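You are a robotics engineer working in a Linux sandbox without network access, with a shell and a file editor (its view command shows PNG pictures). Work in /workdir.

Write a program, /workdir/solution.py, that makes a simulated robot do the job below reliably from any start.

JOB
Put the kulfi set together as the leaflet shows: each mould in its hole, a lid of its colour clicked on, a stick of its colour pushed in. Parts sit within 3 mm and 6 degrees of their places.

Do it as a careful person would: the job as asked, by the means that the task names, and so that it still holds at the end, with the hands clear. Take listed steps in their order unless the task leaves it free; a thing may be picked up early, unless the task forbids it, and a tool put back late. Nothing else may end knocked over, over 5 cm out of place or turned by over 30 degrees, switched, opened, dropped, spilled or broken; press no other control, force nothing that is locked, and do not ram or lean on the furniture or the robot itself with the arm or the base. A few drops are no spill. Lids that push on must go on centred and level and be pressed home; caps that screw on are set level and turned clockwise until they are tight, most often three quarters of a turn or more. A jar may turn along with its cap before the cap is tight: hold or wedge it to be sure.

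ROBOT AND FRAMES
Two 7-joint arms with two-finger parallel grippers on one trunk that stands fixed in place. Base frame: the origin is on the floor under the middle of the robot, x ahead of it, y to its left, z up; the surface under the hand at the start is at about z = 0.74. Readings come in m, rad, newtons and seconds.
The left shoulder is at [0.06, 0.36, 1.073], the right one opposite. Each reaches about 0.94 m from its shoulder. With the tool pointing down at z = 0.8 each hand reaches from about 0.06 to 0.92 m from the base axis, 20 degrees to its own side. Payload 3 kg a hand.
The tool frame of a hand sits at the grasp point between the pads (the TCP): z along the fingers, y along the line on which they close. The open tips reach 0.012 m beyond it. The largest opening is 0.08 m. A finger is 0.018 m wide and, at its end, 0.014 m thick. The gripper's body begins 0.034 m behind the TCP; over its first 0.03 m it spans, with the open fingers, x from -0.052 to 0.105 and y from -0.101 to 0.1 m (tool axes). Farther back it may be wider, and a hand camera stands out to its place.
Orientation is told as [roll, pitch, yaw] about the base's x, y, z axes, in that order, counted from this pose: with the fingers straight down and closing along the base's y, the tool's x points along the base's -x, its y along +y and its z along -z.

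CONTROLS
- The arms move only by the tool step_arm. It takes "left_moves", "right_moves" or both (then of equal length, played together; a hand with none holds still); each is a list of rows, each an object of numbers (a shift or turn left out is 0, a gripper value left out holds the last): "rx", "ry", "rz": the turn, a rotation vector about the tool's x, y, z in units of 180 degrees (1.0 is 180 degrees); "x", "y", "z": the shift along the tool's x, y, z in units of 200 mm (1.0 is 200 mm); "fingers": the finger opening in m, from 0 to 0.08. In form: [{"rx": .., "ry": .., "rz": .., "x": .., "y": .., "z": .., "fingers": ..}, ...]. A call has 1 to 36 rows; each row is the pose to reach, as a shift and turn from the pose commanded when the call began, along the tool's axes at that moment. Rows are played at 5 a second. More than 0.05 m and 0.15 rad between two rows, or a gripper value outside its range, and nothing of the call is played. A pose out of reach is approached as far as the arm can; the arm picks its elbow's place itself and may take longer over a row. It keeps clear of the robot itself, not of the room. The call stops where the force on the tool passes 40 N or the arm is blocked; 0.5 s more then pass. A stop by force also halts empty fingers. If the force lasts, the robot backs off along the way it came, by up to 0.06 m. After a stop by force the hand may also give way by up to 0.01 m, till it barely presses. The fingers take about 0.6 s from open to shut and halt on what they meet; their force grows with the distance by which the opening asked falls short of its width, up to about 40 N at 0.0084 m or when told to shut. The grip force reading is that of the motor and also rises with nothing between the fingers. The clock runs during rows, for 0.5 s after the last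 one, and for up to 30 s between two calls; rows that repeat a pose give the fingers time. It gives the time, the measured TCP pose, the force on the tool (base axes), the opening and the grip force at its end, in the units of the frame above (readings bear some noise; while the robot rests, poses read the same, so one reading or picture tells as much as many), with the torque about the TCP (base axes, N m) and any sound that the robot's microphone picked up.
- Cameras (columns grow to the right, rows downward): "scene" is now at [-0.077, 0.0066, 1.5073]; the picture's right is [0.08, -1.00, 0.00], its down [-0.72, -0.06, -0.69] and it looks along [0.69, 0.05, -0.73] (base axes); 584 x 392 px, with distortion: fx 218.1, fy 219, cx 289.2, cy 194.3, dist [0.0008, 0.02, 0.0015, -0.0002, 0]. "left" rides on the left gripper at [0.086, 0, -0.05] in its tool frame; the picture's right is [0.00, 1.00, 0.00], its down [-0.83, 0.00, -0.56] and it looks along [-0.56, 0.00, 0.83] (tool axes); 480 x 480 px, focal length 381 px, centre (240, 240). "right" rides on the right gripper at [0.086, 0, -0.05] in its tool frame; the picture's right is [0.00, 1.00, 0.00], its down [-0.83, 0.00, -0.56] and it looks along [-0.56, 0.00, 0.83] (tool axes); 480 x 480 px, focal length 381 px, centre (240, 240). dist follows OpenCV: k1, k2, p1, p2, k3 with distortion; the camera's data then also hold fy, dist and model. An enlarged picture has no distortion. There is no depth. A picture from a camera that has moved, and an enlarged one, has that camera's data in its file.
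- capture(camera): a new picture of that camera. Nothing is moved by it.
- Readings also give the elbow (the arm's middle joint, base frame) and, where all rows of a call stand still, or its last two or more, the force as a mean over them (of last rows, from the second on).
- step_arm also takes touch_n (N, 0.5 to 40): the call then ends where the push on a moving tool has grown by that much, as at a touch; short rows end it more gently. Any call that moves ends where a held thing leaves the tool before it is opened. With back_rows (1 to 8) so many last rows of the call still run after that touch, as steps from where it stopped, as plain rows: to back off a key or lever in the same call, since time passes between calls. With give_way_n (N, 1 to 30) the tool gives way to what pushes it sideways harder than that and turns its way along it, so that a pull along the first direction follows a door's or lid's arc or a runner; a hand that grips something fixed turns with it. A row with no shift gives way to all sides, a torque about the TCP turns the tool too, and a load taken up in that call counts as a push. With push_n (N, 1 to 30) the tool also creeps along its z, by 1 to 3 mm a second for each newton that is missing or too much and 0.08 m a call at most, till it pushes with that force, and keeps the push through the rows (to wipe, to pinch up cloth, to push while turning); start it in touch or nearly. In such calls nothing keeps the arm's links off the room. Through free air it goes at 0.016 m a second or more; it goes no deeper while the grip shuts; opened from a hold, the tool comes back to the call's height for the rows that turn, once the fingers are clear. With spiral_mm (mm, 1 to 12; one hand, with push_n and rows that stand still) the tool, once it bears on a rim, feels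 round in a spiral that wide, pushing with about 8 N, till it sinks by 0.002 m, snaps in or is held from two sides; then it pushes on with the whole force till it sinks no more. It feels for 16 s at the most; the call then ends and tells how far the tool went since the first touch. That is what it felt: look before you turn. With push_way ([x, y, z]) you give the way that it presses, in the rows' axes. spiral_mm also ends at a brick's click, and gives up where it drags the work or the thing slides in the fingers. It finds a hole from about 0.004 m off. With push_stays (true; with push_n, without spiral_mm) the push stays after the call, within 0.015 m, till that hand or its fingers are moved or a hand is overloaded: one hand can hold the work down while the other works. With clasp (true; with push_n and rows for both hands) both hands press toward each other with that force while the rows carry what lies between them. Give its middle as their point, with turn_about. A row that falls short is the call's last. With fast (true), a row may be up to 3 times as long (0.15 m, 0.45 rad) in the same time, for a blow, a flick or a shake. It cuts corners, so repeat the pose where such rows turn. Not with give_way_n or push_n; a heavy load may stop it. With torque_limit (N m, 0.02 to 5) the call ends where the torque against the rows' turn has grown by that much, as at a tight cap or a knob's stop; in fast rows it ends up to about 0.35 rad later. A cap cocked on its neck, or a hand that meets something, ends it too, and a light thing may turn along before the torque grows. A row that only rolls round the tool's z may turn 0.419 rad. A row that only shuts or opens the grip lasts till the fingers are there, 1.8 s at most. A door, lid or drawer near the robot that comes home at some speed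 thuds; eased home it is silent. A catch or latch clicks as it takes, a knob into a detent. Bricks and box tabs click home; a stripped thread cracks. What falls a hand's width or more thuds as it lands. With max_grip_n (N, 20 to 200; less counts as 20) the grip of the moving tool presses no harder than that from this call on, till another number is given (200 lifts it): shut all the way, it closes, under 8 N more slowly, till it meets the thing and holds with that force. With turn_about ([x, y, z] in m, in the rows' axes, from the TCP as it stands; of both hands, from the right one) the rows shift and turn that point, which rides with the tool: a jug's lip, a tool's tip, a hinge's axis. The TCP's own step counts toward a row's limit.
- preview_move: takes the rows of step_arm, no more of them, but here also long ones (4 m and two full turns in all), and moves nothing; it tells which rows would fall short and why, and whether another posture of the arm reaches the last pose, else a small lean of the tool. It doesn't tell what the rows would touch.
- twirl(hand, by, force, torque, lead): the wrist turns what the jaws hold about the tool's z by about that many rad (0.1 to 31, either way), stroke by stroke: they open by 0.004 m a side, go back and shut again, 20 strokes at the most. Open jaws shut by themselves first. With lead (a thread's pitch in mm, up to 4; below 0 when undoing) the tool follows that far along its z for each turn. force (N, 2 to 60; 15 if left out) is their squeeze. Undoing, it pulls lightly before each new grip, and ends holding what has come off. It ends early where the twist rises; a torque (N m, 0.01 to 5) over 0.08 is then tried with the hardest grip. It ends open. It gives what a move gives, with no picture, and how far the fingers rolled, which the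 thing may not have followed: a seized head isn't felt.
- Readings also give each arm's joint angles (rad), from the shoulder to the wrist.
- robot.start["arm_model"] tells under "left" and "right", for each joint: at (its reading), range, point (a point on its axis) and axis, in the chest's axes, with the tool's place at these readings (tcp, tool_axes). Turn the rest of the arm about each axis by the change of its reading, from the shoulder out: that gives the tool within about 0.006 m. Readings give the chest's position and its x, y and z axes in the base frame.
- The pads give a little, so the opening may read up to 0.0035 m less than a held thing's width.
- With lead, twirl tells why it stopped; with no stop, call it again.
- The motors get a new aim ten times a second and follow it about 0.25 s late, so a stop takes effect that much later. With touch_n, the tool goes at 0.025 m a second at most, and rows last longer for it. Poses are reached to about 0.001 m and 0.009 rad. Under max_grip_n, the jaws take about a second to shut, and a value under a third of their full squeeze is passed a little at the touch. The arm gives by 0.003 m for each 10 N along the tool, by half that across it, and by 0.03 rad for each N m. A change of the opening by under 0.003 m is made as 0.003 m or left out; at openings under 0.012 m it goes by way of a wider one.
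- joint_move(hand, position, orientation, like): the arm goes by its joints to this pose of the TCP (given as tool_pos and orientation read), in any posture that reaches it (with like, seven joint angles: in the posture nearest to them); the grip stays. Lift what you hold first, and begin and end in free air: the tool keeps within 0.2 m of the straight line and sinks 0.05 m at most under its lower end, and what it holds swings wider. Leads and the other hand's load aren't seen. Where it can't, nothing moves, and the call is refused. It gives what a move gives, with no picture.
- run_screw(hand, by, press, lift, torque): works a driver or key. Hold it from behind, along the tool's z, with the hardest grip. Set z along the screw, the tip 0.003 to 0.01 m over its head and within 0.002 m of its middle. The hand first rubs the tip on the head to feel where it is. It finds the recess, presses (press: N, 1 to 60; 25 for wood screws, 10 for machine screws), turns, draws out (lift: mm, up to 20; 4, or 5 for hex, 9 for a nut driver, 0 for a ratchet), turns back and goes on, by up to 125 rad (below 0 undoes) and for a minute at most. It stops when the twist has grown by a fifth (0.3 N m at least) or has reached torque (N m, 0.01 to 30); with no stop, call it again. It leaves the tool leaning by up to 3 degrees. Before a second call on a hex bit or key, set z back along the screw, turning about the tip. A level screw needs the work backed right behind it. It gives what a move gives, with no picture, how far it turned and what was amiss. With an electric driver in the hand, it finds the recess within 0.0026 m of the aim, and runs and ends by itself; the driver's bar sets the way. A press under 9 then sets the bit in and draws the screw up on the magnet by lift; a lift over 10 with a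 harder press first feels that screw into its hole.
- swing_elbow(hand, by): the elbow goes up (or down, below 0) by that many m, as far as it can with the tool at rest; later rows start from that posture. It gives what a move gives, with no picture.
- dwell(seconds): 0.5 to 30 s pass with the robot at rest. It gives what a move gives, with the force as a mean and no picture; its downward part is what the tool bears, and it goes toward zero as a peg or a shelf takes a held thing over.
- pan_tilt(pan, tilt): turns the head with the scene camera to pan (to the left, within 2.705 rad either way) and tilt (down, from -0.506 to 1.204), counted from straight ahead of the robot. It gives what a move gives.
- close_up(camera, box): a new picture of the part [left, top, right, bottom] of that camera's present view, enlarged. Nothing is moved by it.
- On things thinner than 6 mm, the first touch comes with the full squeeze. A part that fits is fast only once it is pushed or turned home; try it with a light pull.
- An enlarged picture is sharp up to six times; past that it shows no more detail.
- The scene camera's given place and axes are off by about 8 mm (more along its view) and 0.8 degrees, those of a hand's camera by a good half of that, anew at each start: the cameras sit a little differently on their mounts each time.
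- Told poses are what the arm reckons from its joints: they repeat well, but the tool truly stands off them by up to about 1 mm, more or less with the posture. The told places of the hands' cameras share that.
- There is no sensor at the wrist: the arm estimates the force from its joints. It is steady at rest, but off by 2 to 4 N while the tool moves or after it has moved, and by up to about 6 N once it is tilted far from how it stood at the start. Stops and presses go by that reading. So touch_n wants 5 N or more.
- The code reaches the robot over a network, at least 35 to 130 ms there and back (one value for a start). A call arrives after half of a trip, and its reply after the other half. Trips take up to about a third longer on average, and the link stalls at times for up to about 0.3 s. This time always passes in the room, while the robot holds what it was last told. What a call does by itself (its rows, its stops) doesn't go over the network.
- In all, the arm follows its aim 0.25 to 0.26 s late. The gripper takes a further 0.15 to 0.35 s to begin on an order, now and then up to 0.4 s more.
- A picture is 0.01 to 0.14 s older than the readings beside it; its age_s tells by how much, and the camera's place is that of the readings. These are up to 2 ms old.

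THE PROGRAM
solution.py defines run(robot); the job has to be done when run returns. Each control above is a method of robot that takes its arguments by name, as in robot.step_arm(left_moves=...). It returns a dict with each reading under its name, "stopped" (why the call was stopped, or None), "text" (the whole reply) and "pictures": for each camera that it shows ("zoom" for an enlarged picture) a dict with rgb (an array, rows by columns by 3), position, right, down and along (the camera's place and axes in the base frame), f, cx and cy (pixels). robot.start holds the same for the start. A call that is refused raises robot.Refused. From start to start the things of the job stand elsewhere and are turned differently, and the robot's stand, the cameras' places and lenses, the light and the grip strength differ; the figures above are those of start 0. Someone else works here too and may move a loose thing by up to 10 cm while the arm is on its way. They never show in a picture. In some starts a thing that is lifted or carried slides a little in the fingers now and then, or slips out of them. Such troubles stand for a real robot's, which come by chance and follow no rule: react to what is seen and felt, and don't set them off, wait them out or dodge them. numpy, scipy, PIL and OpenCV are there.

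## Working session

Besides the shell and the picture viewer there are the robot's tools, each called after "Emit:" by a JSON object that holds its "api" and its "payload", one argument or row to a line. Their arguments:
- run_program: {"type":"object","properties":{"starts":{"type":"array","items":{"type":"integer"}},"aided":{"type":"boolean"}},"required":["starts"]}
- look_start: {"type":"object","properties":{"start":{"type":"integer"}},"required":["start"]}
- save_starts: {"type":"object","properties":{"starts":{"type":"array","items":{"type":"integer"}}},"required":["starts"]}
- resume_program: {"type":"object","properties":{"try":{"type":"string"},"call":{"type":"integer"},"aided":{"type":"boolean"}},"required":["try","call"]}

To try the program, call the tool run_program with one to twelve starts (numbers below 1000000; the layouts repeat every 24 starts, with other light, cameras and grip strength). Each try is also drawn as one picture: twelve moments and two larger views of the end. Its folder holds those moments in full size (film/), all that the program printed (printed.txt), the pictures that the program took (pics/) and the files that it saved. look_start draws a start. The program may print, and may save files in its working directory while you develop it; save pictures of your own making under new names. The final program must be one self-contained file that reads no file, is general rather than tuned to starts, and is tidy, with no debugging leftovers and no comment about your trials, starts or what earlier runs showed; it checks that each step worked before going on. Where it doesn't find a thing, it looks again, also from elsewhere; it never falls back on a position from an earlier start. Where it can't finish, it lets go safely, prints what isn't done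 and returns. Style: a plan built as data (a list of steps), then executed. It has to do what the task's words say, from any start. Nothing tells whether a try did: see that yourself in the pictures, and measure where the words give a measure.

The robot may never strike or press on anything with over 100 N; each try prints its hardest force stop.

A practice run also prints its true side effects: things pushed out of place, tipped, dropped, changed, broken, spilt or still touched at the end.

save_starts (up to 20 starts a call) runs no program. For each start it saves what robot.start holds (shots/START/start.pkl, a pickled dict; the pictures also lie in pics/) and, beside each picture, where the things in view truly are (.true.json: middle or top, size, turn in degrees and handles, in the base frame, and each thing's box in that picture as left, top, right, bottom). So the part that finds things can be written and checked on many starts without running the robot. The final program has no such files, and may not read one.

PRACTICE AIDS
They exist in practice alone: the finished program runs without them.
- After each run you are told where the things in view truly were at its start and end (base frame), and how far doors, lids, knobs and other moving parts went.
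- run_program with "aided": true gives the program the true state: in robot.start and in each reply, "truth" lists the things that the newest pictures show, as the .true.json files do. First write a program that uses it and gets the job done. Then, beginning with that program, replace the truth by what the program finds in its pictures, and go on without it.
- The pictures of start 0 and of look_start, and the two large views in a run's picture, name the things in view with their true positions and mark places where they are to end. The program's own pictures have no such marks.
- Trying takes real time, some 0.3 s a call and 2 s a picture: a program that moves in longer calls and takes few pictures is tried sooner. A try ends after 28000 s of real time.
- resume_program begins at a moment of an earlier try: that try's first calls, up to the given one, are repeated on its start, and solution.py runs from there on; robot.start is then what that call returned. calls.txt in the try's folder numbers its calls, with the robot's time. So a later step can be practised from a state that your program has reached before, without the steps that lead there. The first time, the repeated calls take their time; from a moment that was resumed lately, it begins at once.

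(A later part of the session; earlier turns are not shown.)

View /workdir/dev/v.png

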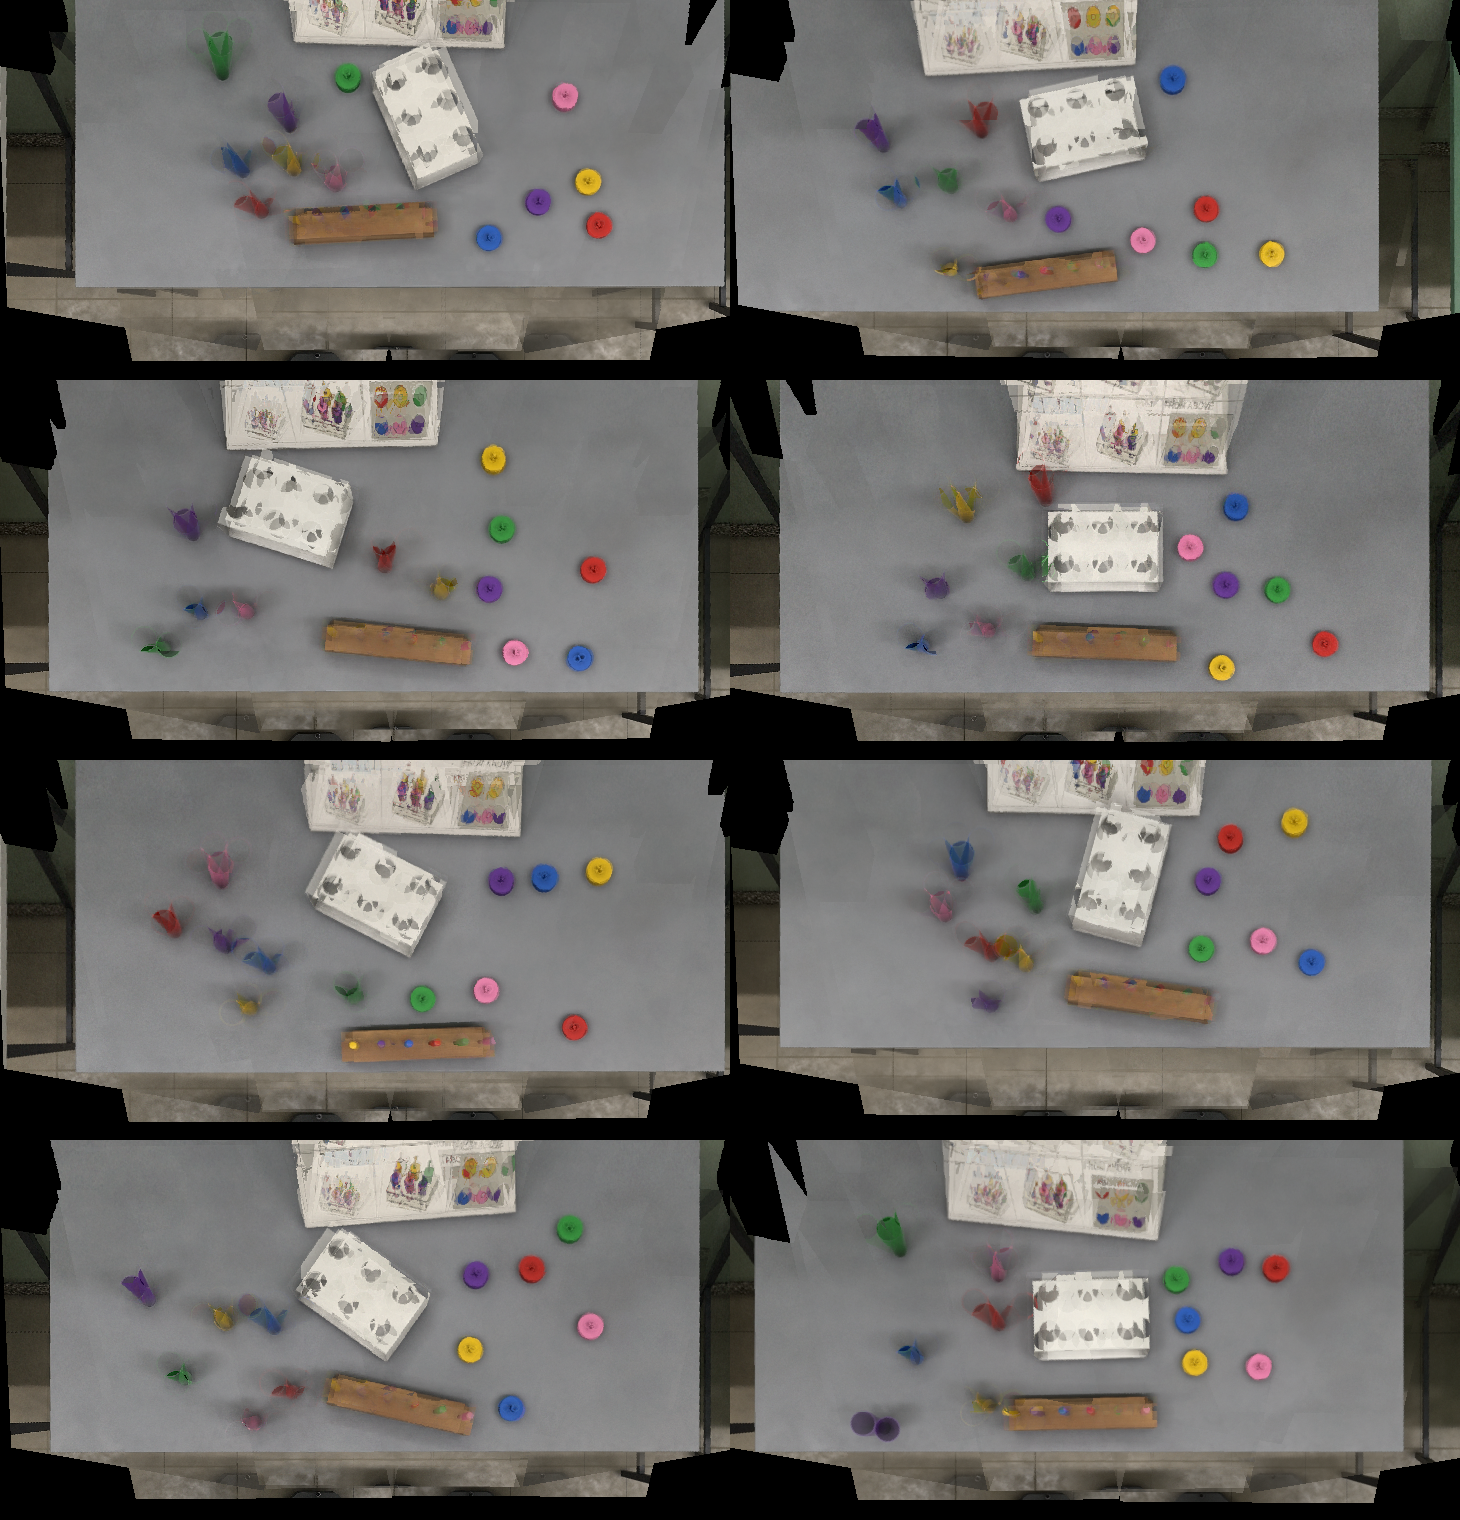

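```bash
cd /workdir && wc -l src/*.py && cat src/a_head.py src/b_vision.py
```

```text
  228 src/a_head.py
  586 src/b_vision.py
  205 src/c_arms.py
  167 src/d_planner.py
  512 src/e_job.py
   53 src/f_run.py
 1751 total
"""Puts the kulfi set together as its leaflet shows.

The hand cameras survey the table, are calibrated on what they see, and read the
leaflet.  The stand is drawn to where both hands reach it well.  Then every mould,
lid and stick is looked at, picked, measured in the fingers, lined up with its seat,
pressed home and checked.  The steps are the list that make_plan() builds.
"""
import itertools
from dataclasses import dataclass, field, replace

import cv2
import numpy as np
from scipy.spatial.transform import Rotation

# ---------------------------------------------------------------- the things (m)

TABLE = 0.74
UP = np.array([0.0, 0.0, 1.0])

# Hue (degrees) and least saturation, with the table taken as grey.
PAINTS = {"red": (3, 0.50), "yellow": (47, 0.58), "green": (123, 0.36), "blue": (219, 0.42),
          "purple": (272, 0.34), "pink": (337, 0.25), "wood": (27, 0.36)}
COLOURS = [name for name in PAINTS if name != "wood"]
LABEL = {name: i + 1 for i, name in enumerate(PAINTS)}
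GREY, UNSEEN = 0, 255

# Each part is a stack of convex pieces, each piece a list of circles (radius, height).
SHAPES = {
    "mould": [[(0.0132, 0.0), (0.0212, 0.080)]],
    "lid": [[(0.0246, 0.0), (0.02493, 0.0003), (0.02493, 0.0106), (0.0241, 0.0114)],
            [(0.00785, 0.0114), (0.00785, 0.0178), (0.0076, 0.018)]],
    "stick": [[(0.0016, 0.0), (0.00287, 0.004), (0.00287, 0.058)],
              [(0.00637, 0.058), (0.00637, 0.089), (0.0055, 0.0912), (0.0034, 0.092)]],
}
HEIGHT = {"mould": 0.080, "lid": 0.018, "stick": 0.092, "stand": 0.050, "rack": 0.040}
RADIUS = {"mould": 0.021, "lid": 0.025, "stick": 0.0065}
LOOSE_FOOT = {"mould": 0.0, "lid": 0.0, "stick": 0.005}        # over the table; sticks in the rack
SEATED_FOOT = {"mould": 0.008, "lid": 0.080, "stick": 0.040}   # over the table, when home
ENTRY = {"mould": 0.042, "lid": 0.008, "stick": 0.058}         # from meeting its seat to home
MOUTH_RADIUS, HOLLOW_RADIUS = 0.0196, 0.0215                   # of a mould, of a lid
FALLEN = 0.1                                                   # a part that leans more (rad) is not upright

RACK_HALF = np.array([0.140, 0.028])
STAND_HALF = np.array([0.108, 0.070])
BOXES = {"rack": RACK_HALF, "stand": STAND_HALF}
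HOLE_RADIUS = 0.0187
HOLES = np.array([[i * 0.070, j * 0.035] for j in (1, -1) for i in (-1, 0, 1)])

# The leaflet leans back on a prop.  Its extent counts from the middle of its last panel.
LEAFLET_PITCH, LEAFLET_PANEL_Z, LEAFLET_LEAN = 0.0344, 0.043, np.radians(30)
LEAFLET_ACROSS, LEAFLET_UP = (-0.355, 0.085), (-0.05, 0.28)

WORK_AREA = (0.30, 1.06, -0.66, 0.80)   # x from, x to, y from, y to


def turn(vector):
    return Rotation.from_rotvec(vector).as_matrix()


def unit(vector):
    return vector / np.linalg.norm(vector, axis=-1, keepdims=True)


def heading(angle):
    return np.array([np.cos(angle), np.sin(angle), 0.0])


def wrap(angle):
    return (angle + np.pi) % (2 * np.pi) - np.pi


def bearing(vector):
    return np.arctan2(vector[..., 1], vector[..., 0])


def length(vector):
    return np.linalg.norm(vector, axis=-1)


def angle_between(a, b):
    return float(np.arctan2(length(np.cross(a, b)), a @ b))


def swing(a, b):
    """The least turn that takes the direction a to b."""
    return turn(unit(np.cross(a, b) + [1e-12, 0, 0]) * angle_between(a, b))


class Trouble(Exception):
    """A step did not go as it should; it may be tried again."""


class Moved(Trouble):
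    """Something is not where it was; the table has to be looked over."""


@dataclass
class Thing:
    """A part or the stand: the middle of its foot, and its axes (z is its own up)."""
    kind: str
    colour: str
    foot: np.ndarray
    axes: np.ndarray = field(default_factory=lambda: np.eye(3))
    support: float = 0.0   # share of its outline that the pictures bear out
    sunk: float = 0.0      # how much of it is hidden in a hole

    @property
    def key(self):
        return self.kind, self.colour

    @property
    def name(self):
        return f"{self.colour} {self.kind}"

    @property
    def axis(self):
        return self.axes[:, 2]

    @property
    def lean(self):
        return angle_between(self.axis, UP)

    @property
    def yaw(self):
        return float(bearing(self.axes[:, 0]))

    @property
    def middle(self):
        return self.at(HEIGHT[self.kind] / 2)

    def posed(self, middle, axis):
        return replace(self, foot=middle - axis * HEIGHT[self.kind] / 2, axes=swing(UP, axis))

    def at(self, height):
        return self.foot + self.axis * height

    def to_base(self, points):
        return self.foot + points @ self.axes.T


@dataclass
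class Pose:
    """A place and axes of a hand's tool."""
    at: np.ndarray
    axes: np.ndarray

    def shifted(self, by):
        return Pose(self.at + by, self.axes)

    def at_height(self, z):
        return self.shifted(UP * (z - self.at[2]))

    def to_base(self, thing):
        return replace(thing, foot=self.at + self.axes @ thing.foot, axes=self.axes @ thing.axes)

    def to_tool(self, thing):
        return replace(thing, foot=(thing.foot - self.at) @ self.axes, axes=self.axes.T @ thing.axes)

    def turn_to(self, other):
        return Rotation.from_matrix(self.axes.T @ other.axes).as_rotvec()


def circle(radius, z, count=60):
    angles = np.linspace(0, 2 * np.pi, count, endpoint=False)
    return np.c_[radius * np.cos(angles), radius * np.sin(angles), np.full(count, z)]


def lattice(*spans):
    """Points that fill a box."""
    axes = [np.linspace(a, b, int(np.ceil((b - a) / 0.011)) + 1) for a, b in spans]
    return np.stack(np.meshgrid(*axes, indexing="ij"), -1).reshape(-1, 3)


def pieces(thing):
    """The thing's convex pieces as clouds of points in the base frame."""
    if thing.kind == "leaflet":
        return [thing.to_base(lattice(LEAFLET_ACROSS, LEAFLET_UP, (0, 0)))]
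    if thing.kind in BOXES:
        corners = itertools.product((-1, 1), (-1, 1), (0, 1))
        return [thing.to_base(np.array(list(corners)) * [*BOXES[thing.kind], HEIGHT[thing.kind]])]
    return [thing.to_base(np.vstack([circle(*c) for c in piece])) for piece in SHAPES[thing.kind]]


def heights(thing):
    """Those of its lowest and its highest point."""
    z = np.vstack(pieces(thing))[:, 2]
    return z.min(), z.max()


def set_on_table(thing):
    return replace(thing, foot=thing.foot + UP * (TABLE - heights(thing)[0]))


def blocks_of(thing):
    """The room that a thing takes, as rounded blocks: x, y, yaw, half length, half width, radius, top."""
    if thing.kind == "leaflet":
        back = np.cross(UP, thing.axes[:, 0])
        rungs = np.linspace(*LEAFLET_UP, 17)
        return [[*(thing.to_base(np.array([np.mean(LEAFLET_ACROSS), low, 0])) + 0.05 * back)[:2], thing.yaw,
                 np.ptp(LEAFLET_ACROSS) / 2, 0.05, 0, thing.foot[2] + high * thing.axes[2, 1]]
                for low, high in zip(rungs, rungs[1:])]
    top = heights(thing)[1]
    if thing.kind in BOXES:
        return [[*thing.foot[:2], thing.yaw, *BOXES[thing.kind], 0, top]]
    half = HEIGHT[thing.kind] / 2 * np.sin(thing.lean)
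    return [[*thing.middle[:2], bearing(thing.axis), half, 0, RADIUS[thing.kind], top]]


def floor_over(things):
    """A height at which a hand passes over all but the leaflet."""
    tops = [heights(thing)[1] for thing in things if thing.kind != "leaflet"]
    return max(tops, default=TABLE + 0.1) + 0.02


def clearance(points, things, enough=0.03):
    """How far each point is from the things, which are taken as solid down to the table."""
    flat = points.reshape(-1, 3)
    least = np.full(len(flat), enough)
    for x, y, yaw, half_x, half_y, radius, top in (block for thing in things for block in blocks_of(thing)):
        span = half_x + half_y + radius + enough
        near = np.flatnonzero((flat[:, 2] < top + enough) & (np.abs(flat[:, 0] - x) < span)
                              & (np.abs(flat[:, 1] - y) < span))
        local = np.abs((flat[near, :2] - [x, y]) @ turn(UP * yaw)[:2, :2]) - [half_x, half_y]
        aside = (length(local.clip(0)) - radius).clip(0)
        least[near] = np.minimum(least[near], np.hypot(aside, (flat[near, 2] - top).clip(0)))
    return least.reshape(points.shape[:-1])


# ---------------------------------------------------------------- pictures

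CAMERA_AT = np.array([0.0865, 0.0, -0.05])   # in the tool's axes
CAMERA_AXES = np.array([[0, -0.8269, -0.5623], [1, 0, 0], [0, -0.5623, 0.8269]])
GRID = 0.002
SURE = 0.5   # the support that shows a thing to be there


class View:
    """A hand camera's picture; `mount` is that camera's error (shift, turn) in its own axes.

    `scene` lists the things that may hide one another; `load` is what the hand holds.
    """

    def __init__(self, picture, mount, gap, scene=(), load=None):
        self.mount, self.scene = mount, scene
        self.f = picture["f"]
        self.centre = np.array([picture["cx"], picture["cy"]]) - 0.5
        self.told_at = np.array(picture["position"], float)
        told = np.array([picture[k] for k in ("right", "down", "along")], float).T
        self.told_axes = Rotation.from_matrix(told).as_matrix()
        tool = Rotation.from_matrix(told @ CAMERA_AXES.T).as_matrix()
        self.tool = Pose(self.told_at - tool @ CAMERA_AT, tool)
        self.gap, self.held = gap, load and self.tool.to_base(load)
        self.rgb = self._balanced(picture["rgb"])
        self.labels, self.tints = self._labelled(1.0), self._labelled(0.55)
        self._blind = None, None

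    @property
    def at(self):
        return self.told_at + self.told_axes @ self.mount[:3]

    @property
    def axes(self):
        return self.told_axes @ turn(self.mount[3:])

    @property
    def blind(self):
        """Mask of what the fingers hide."""
        mount, mask = self._blind
        if mask is None or np.abs(mount - self.mount).max() > 0.0005:
            self._blind = mount, mask = self.mount.copy(), self._fingers()
        return mask

    @property
    def masked(self):
        """Mask of what the fingers and their load hide."""
        return self.blind | self.covered(*pieces(self.held)) if self.held else self.blind

    def holds(self, key):
        return bool(self.held) and self.held.key == key

    def local(self, points):
        return (points - self.at) @ self.axes

    def project(self, points):
        local = self.local(points)
        return self.centre + self.f * local[..., :2] / np.maximum(local[..., 2:], 1e-3)

    def on_plane(self, pixels, z):
        rays = np.c_[(np.atleast_2d(pixels) - self.centre) / self.f, np.ones(np.size(pixels) // 2)]
        rays = rays @ self.axes.T
        return self.at + rays * (z - self.at[2]) / rays[:, 2:]

    def from_above(self, image, z, fill):
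        """The image laid onto the level plane at z, over the work area (rows x, columns y)."""
        corner = np.array([WORK_AREA[0], WORK_AREA[2], z]) - self.at
        lens = np.array([[self.f, 0, self.centre[0]], [0, self.f, self.centre[1]], [0, 0, 1]])
        warp = lens @ self.axes.T @ np.array([[0, GRID, 0], [GRID, 0, 0], corner]).T
        size = (round((WORK_AREA[3] - WORK_AREA[2]) / GRID), round((WORK_AREA[1] - WORK_AREA[0]) / GRID))
        flat = cv2.warpPerspective(image, warp, size, borderValue=fill,
                                   flags=cv2.INTER_NEAREST | cv2.WARP_INVERSE_MAP)
        depth = warp[2, 0] * np.arange(size[0]) + warp[2, 1] * np.arange(size[1])[:, None] + warp[2, 2]
        flat[depth < 0.02] = fill
        return flat

    def covered(self, *clouds):
        """Mask of the convex hulls of some clouds of points, as far as they are before the camera."""
        mask = np.zeros(self.labels.shape, np.uint8)
        for cloud in clouds:
            cloud = cloud[self.local(cloud)[:, 2] > 0.01]
            if len(cloud):
                cv2.fillConvexPoly(mask, cv2.convexHull(np.int32(np.round(self.project(cloud)))), 1)
        return mask > 0

    def shows(self, points, key):
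        """Which of the points of a thing are in the picture, neither hidden nor in front of their own colour."""
        others = [thing for thing in self.scene if thing.key != key]
        blind = self.blind if self.holds(key) else self.masked
        blind = blind | self.covered(*[piece for thing in others if thing.colour == key[1] for piece in pieces(thing)])
        clear = sample(np.uint8(blind), self.project(points)[:, None], 1)[:, 0] == 0
        clear &= self.local(points)[:, 2] > 0.03
        if clear.any() and others:
            rays = self.at - points[clear]
            steps = np.arange(0.003, 0.2, 0.006)[:, None, None]
            along = points[clear] + unit(rays) * np.minimum(steps, length(rays)[:, None])
            clear[clear] = clearance(along, others, 1e-4).min(0) > 0
        return clear

    @staticmethod
    def _balanced(rgb):
        rgb = rgb.astype(np.float32)
        some = rgb[::4, ::4].reshape(-1, 3) + 1
        some = some[some.min(1) > 35]
        grey = np.ones(3, np.float32) * 100
        for limit in (0.33, 0.12):
            scaled = some / grey
            dull = 1 - scaled.min(1) / scaled.max(1) < limit
            if dull.sum() > 100:
                level = some[dull].mean(1, keepdims=True)
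                grey = np.median(some[dull] / level, axis=0) * np.median(level)
        return (rgb / grey).astype(np.float32)

    def _labelled(self, strictness):
        hue, saturation, value = cv2.split(cv2.cvtColor(cv2.GaussianBlur(self.rgb, (0, 0), 0.7),
                                                        cv2.COLOR_RGB2HSV))
        hues, least = np.array(list(PAINTS.values()), np.float32).T
        off = np.abs((hue[..., None] - hues + 180) % 360 - 180)
        nearest = off.argmin(-1)
        painted = (off.min(-1) < 21) & (saturation > strictness * least[nearest]) & (saturation * value > 0.07 * strictness)
        return np.where(painted, nearest + 1, GREY).astype(np.uint8)

    def _fingers(self):
        clouds = []
        for side in (1, -1):
            for ends in (((0.012, 0.0, 0.015), (-0.007, 0.0, 0.015)),
                         ((-0.007, 0.008, 0.015), (-0.034, 0.016, 0.027))):
                cloud = [[x, side * (self.gap / 2 + y), z] for z, inner, outer in ends
                         for y in (inner, outer) for x in (-0.010, 0.010)]
                clouds.append(self.tool.at + np.array(cloud) @ self.tool.axes.T)
        calibrated = np.any(self.mount)
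        margin = 9 if calibrated else 61
        return cv2.dilate(self.covered(*clouds).astype(np.uint8), np.ones((margin, margin))) > 0


def sample(image, pixels, fill=0, smooth=False):
    pixels = np.clip(pixels, -9, 9999).astype(np.float32)
    return cv2.remap(image, pixels[..., 0], pixels[..., 1],
                     cv2.INTER_LINEAR if smooth else cv2.INTER_NEAREST, borderValue=fill)


# ---------------------------------------------------------------- fitting outlines
< truncated lines 379-523 >
...5, 0.5)
    return points, normals, steps[best] + between, score.max(1) > 0


def fit(things, views, slack, reaches=(0.006, 0.003, 0.0015, 0.001), frame=np.eye(3), pivot=None, mounts=False):
    """Moves copies of the things so that their outlines match the pictures.

    `slack` is how far each may be off: three shifts and three turns along `frame`, or a
    function of the thing that gives these.  They turn about their middles, or about the
    point at the height `pivot` of their axes.  With `mounts`, the cameras' mounts are fitted too.
    """
    things = [replace(thing) for thing in things]
    pivots = [HEIGHT[thing.kind] / 2 if pivot is None else pivot for thing in things]
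    cameras = list({id(view.mount): view.mount for view in views}.values()) if mounts else []
    slacks = [slack(thing) if callable(slack) else slack for thing in things]
    slacks += [[0.006] * 3 + [0.012] * 3] * len(cameras)
    stiffness = 1 / np.maximum(np.ravel(slacks), 1e-7) ** 2
    moved = np.r_[np.zeros(6 * len(things)), np.ravel(cameras)]
    for reach in reaches:
        blocks = []
        for (k, thing), view in itertools.product(enumerate(things), views):
            points, normals, offsets, found = find_edges(thing, view, reach)
            if found.sum() < 6:
                continue
            points, normals, local = points[found], normals[found], view.local(points[found])
            slope = np.c_[normals, -np.sum(normals * local[:, :2], axis=1) / local[:, 2]]
            slope *= view.f / local[:, 2:]
            in_base = slope @ view.axes.T
            arms = points - thing.at(pivots[k])
            rows = np.c_[in_base @ frame, np.cross(arms, in_base) @ frame]
            columns = np.arange(6) + 6 * k
            for c, camera in enumerate(cameras):
                if camera is view.mount:
                    rows = np.c_[rows, -slope, -np.cross(local, slope)]
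                    columns = np.r_[columns, np.arange(6) + 6 * (len(things) + c)]
            spread = max(0.6, 0.35 * reach * view.f / local[:, 2].mean())
            blocks.append((rows, columns, offsets[found], spread))
        step = np.zeros(len(moved))
        for softness in (3, 1.5, 1, 1):
            matrix, pull = np.diag(stiffness), -stiffness * moved
            for rows, columns, offsets, spread in blocks:
                misses = (offsets - rows @ step[columns]) / (spread * softness)
                weights = min(1, 40 / len(rows)) / spread ** 2 / (1 + misses ** 2) ** 2
                matrix[np.ix_(columns, columns)] += rows.T @ (rows * weights[:, None])
                pull[columns] += rows.T @ (offsets * weights)
            step = np.linalg.solve(matrix, pull)
        moved += step
        for thing, height, change in zip(things, pivots, step.reshape(-1, 6)):
            centre = thing.at(height) + frame @ change[:3]
            thing.axes = turn(frame @ change[3:]) @ thing.axes
            thing.foot = centre - thing.axis * height
        for camera, change in zip(cameras, step.reshape(-1, 6)[len(things):]):
            camera += change
    for thing in things:
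        thing.support = support(thing, views)
    return things


def support(thing, views, within=0.0012):
    """The share of the thing's outline that lies on edges of its colour."""
    hits, shown = 0, 0
    for view in views:
        points, _, offsets, found = find_edges(thing, view, within)
        if len(points):
            limit = np.maximum(2.4, within * view.f / view.local(points)[:, 2])
            hits += np.sum(found & (np.abs(offsets) < limit))
            shown += len(points)
    return hits / (shown + 10)


def snugness(thing, views):
    """Like the support, but an edge counts the more, the closer it lies and the more it crosses the axis."""
    hits, shown = 0, 0
    for view in views:
        _, normals, offsets, found = find_edges(thing, view, 0.001)
        weights = 1 + 5 * (normals @ unit(view.project(thing.middle) - view.project(thing.foot) + 1e-9)) ** 2
        hits += np.sum(weights * found / (1 + offsets ** 2))
        shown += weights.sum()
    return hits / (shown + 20)


def fit_either_way_up(things, views, slack):
    """The best fit of any of the things.  A lid that rests level looks much the same on its boss."""
    level = [thing for thing in things if thing.kind == "lid" and np.sin(thing.lean) < FALLEN]
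    things = things + [set_on_table(lid.posed(lid.middle, -np.sign(lid.axis[2]) * UP)) for lid in level]
    return max(fit(things, views, slack), key=lambda thing: snugness(thing, views))


def resting(thing):
    """The slack of a thing at rest: standing on the table or in the rack, or else fallen."""
    if thing.kind == "stand":
        return [0.02, 0.02, 0, 0, 0, 0.2]
    if thing.lean > FALLEN:
        return [0.02, 0.02, 0.0005, 0.02, 0.02, 0.3]
    return [0.02, 0.02, 0, 0.03, 0.03, 0] if thing.kind == "stick" else [0.02, 0.02, 0, 0, 0, 0]


def close_by(thing):
    """The same in a close picture, where its size tells how far off it is better than the arm does."""
    return np.maximum(resting(thing), [0, 0, 0.002, 0, 0, 0])


# ---------------------------------------------------------------- finding things

# Discs (radius, height) well inside each part.
CORES = {"mould": [(0.012, 0.030), (0.015, 0.055), (0.018, 0.078)],
         "lid": [(0.021, 0.002), (0.022, 0.010)],
         "stick": [(0.004, 0.063), (0.004, 0.075), (0.004, 0.087)]}


def grid_point(row, column, z):
    return np.array([WORK_AREA[0] + row * GRID, WORK_AREA[2] + column * GRID, z])


def disc(radius):
    reach = round(radius / GRID)
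    kernel = np.hypot(*np.mgrid[-reach:reach + 1, -reach:reach + 1]) <= reach + 0.3
    return np.float32(kernel / kernel.sum())


def peaks(score, count, least):
    score = score.copy()
    for _ in range(count):
        row, column = np.unravel_index(score.argmax(), score.shape)
        if score[row, column] < least:
            return
        yield row, column
        cv2.circle(score, (int(column), int(row)), round(0.03 / GRID), 0, -1)


def best_places(views, images, z, masks, step):
    """Where a flat pattern at height z lies: (score, yaw, place), best first.

    `masks` gives the pattern's bright region and its darker ones, from its own coordinates.
    """
    total, count = 0, 0
    for view, image in zip(views, images):
        flat = view.from_above(np.where(view.masked, -1, image).astype(np.float32), z, -1)[::2, ::2]
        total, count = total + flat.clip(0), count + (flat >= 0)
    mosaic = np.float32(total / (count + 0.05))
    cells = np.moveaxis(np.mgrid[-42:43, -42:43], 0, -1) * 2 * GRID
    options = []
    for yaw in np.radians(np.arange(0, 180, step)):
        bright, *darker = [cv2.filter2D(mosaic, -1, np.float32(mask / mask.sum()))
                           for mask in masks(cells @ turn(UP * yaw)[:2, :2])]
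        score = np.prod([(bright - level).clip(0) for level in darker], axis=0)
        row, column = np.unravel_index(score.argmax(), score.shape)
        options.append((score.max(), yaw, grid_point(2 * row, 2 * column, TABLE)))
    return sorted(options, key=lambda option: -option[0])


def find_stand(views):
    """The white plate with six holes."""
    def masks(local):
        edge = (np.abs(local) - STAND_HALF).max(-1)
        hole = np.linalg.norm(local[:, :, None] - HOLES, axis=-1).min(-1) - HOLE_RADIUS
        return (edge < -0.003) & (hole > 0.003), hole < -0.003, (edge > 0.004) & (edge < 0.018)

    whites = [np.minimum(view.rgb.min(-1), 1.8) for view in views]
    stands = [Thing("stand", "white", foot, turn(UP * yaw))
              for _, yaw, foot in best_places(views, whites, TABLE + HEIGHT["stand"], masks, 6)[:3]]
    return max(fit(stands, views, resting, (0.010, 0.006, 0.003, 0.0015)), key=lambda s: s.support)


def find_rack(views):
    """The wooden block that the sticks come in."""
    def masks(local):
        edge = (np.abs(local) - RACK_HALF).max(-1)
        return edge < 0, (edge > 0.002) & (edge < 0.016)

    woods = [view.labels == LABEL["wood"] for view in views]
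    score, yaw, foot = best_places(views, woods, TABLE + HEIGHT["rack"], masks, 2)[0]
    return Thing("rack", "wood", foot, turn(UP * yaw), score)


def read_leaflet(view):
    """The leaflet's "from above" panel: its colours, row by row from the top left, and its pose."""
    discs = []
    for colour in COLOURS:
        mask = cv2.morphologyEx(np.uint8(view.labels == LABEL[colour]), cv2.MORPH_CLOSE, np.ones((3, 3)))
        for contour in cv2.findContours(mask, cv2.RETR_EXTERNAL, cv2.CHAIN_APPROX_NONE)[0]:
            area = cv2.contourArea(contour)
            if area > 60 and len(contour) > 5:
                centre, (short, long), _ = cv2.fitEllipse(contour)
                if abs(area - np.pi / 4 * short * long) < 0.05 * area and long < 2 * short:
                    discs.append((colour, np.array(centre), area))
    lattice = np.array([[i, j, 0.0] for j in (0.5, -0.5) for i in (-1, 0, 1)]) * LEAFLET_PITCH
    for _, middle, area in discs:
        six = [d for d in discs if np.linalg.norm(d[1] - middle) < 2.7 * area ** 0.5 and 0.6 < d[2] / area < 1.6]
        if sorted(d[0] for d in six) != sorted(COLOURS):
            continue
        spots = view.on_plane(np.array([d[1] for d in six]), TABLE + LEAFLET_PANEL_Z)
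        spots -= spots.mean(0)
        right = np.linalg.svd(spots)[2][0]
        right *= -np.sign(right[1])
        far_first = np.argsort(-spots @ np.cross(UP, right))
        order = [k for row in far_first.reshape(2, 3) for k in sorted(row, key=lambda k: spots[k] @ right)]
        pixels = np.array([six[k][1] for k in order])
        heights = TABLE + LEAFLET_PANEL_Z + lattice[:, 1] * np.cos(LEAFLET_LEAN)
        spots = np.array([view.on_plane(pixel, z)[0] for pixel, z in zip(pixels, heights)])
        right = unit(lattice[:, 0] @ spots)
        up = UP * np.cos(LEAFLET_LEAN) + np.cross(UP, right) * np.sin(LEAFLET_LEAN)
        panel = Thing("leaflet", "white", spots.mean(0), np.array([right, up, np.cross(right, up)]).T)
        if np.abs(panel.to_base(lattice) - spots).max() < 0.15 * LEAFLET_PITCH:
            return [six[k][0] for k in order], panel
    return None


def paint_maps(views, known):
    """The pictures' labels, unseen where the hand or a known thing is in the way."""
    maps = []
    for view in views:
        labels = np.where(view.masked, UNSEEN, view.labels).astype(np.uint8)
        for thing in known:
            cover = cv2.dilate(np.uint8(view.covered(*pieces(thing))), np.ones((7, 7))) > 0
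            own = thing.kind == "leaflet" or labels == LABEL.get(thing.colour, GREY)
            labels[cover & own] = UNSEEN
        maps.append(labels)
    return maps


def votes(views, maps, colour, discs):
    """How far the pictures agree, at each place of the table, on discs (radius, z) of this colour."""
    counts = np.zeros(2, object)
    for radius, z in discs:
        flats = np.array([view.from_above(labels, z, UNSEEN) for view, labels in zip(views, maps)])
        for k, label in enumerate((LABEL[colour], GREY)):
            counts[k] += cv2.filter2D(np.float32((flats == label).sum(0)), -1, disc(radius)) / len(discs)
    return counts[0] / (counts[0] + 2 * counts[1] + 1)


def find_upright(key, views, maps):
    """The likeliest pose of a part that stands on the table or in the rack."""
    kind, colour = key
    z = TABLE + LOOSE_FOOT[kind]
    score = votes(views, maps, colour, [(radius, z + height) for radius, height in CORES[kind]])
    guesses = [Thing(kind, colour, grid_point(row, column, z), sunk=HEIGHT["rack"] * (kind == "stick"))
               for row, column in peaks(score, 3, 0.2)]
    return fit_either_way_up(guesses, views, resting) if guesses else None


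def find_paint(colour, views, maps):
    """Points where the pictures agree on something of this colour, the likeliest first."""
    levels = TABLE + np.arange(0.006, 0.12, 0.008)
    scores = np.array([votes(views, maps, colour, [(0.004, z)]) for z in levels])
    blurred = np.array([cv2.GaussianBlur(score, (0, 0), 3) for score in scores])
    return [grid_point(row, column, levels[blurred[:, row, column].argmax()])
            for row, column in peaks(blurred.max(0), 3, 0.12)]


def find_fallen(key, point, views, maps):
    """The pose, however it is turned, in which a part near the point best covers its paint."""
    part = Thing(*key, point)
    sights = []
    for view, labels in zip(views, maps):
        near = view.covered(point + np.array(list(itertools.product((-0.06, 0.06), repeat=3))))
        paint = (labels == LABEL[part.colour]) & near
        if paint.sum() > 40:
            sights.append((view, np.where(paint, 1.0, np.where(labels == GREY, -1.0, 0.0))[::2, ::2], paint.sum() / 4))
    if len(sights) < 2:
        return None
    clouds = [np.vstack([circle(*c, 16) for c in piece]) - UP * HEIGHT[part.kind] / 2 for piece in SHAPES[part.kind]]

    def mismatch(middle, axes):
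        total = 0
        for view, worth, area in sights:
            mask = np.zeros(worth.shape, np.uint8)
            for cloud in clouds:
                flat = np.clip(view.project(middle + cloud @ axes.T), -999, 999)
                cv2.fillConvexPoly(mask, cv2.convexHull(np.int32(8 * flat)), 1, shift=4)
            total -= worth[mask > 0].sum() / area
        return total / len(sights)

    def climbed(middle, axes, steps):
        best = mismatch(middle, axes)
        for step in steps:
            for change in np.vstack([np.eye(5), -np.eye(5)] * 2) * step:
                other = middle + change[:3], axes @ turn(np.r_[30 * change[3:], 0])
                if mismatch(*other) < best:
                    (middle, axes), best = other, mismatch(*other)
        return best, middle, axes

    directions = [heading(yaw) * np.sin(lean) + UP * np.cos(lean) for lean in np.linspace(0, np.pi, 5)
                  for yaw in np.linspace(0, 2 * np.pi, round(1 + 9 * np.sin(lean)), endpoint=False)]
    rough = sorted((climbed(point, swing(UP, axis), (0.010, 0.005)) for axis in directions), key=lambda r: r[0])
    fine = [climbed(middle, axes, (0.005, 0.003, 0.002, 0.001)) for _, middle, axes in rough[:5]]
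    guesses = [part.posed(middle, axes[:, 2]) for _, middle, axes in fine]
    guesses = fit(guesses, views, [0.004, 0.004, 0.004, 0.15, 0.15, 0.15], (0.004, 0.003, 0.0015, 0.001))
    return max(guesses, key=lambda guess: guess.support - mismatch(guess.middle, guess.axes))


def stray_paint(view, point):
    """Whether a picture shows, close to the point, a part's colour where no such part is known."""
    labels = paint_maps([view], view.scene)[0]
    near = view.covered(np.r_[point[:2], TABLE] + np.vstack([circle(0.09, 0.0), circle(0.06, 0.03)]))
    stray = near & np.isin(labels, [LABEL[colour] for colour in COLOURS])
    width = max(5, round(0.008 * view.f / view.local(point)[2]))
    return cv2.erode(np.uint8(stray), np.ones((width, width)), borderValue=0).any()
```

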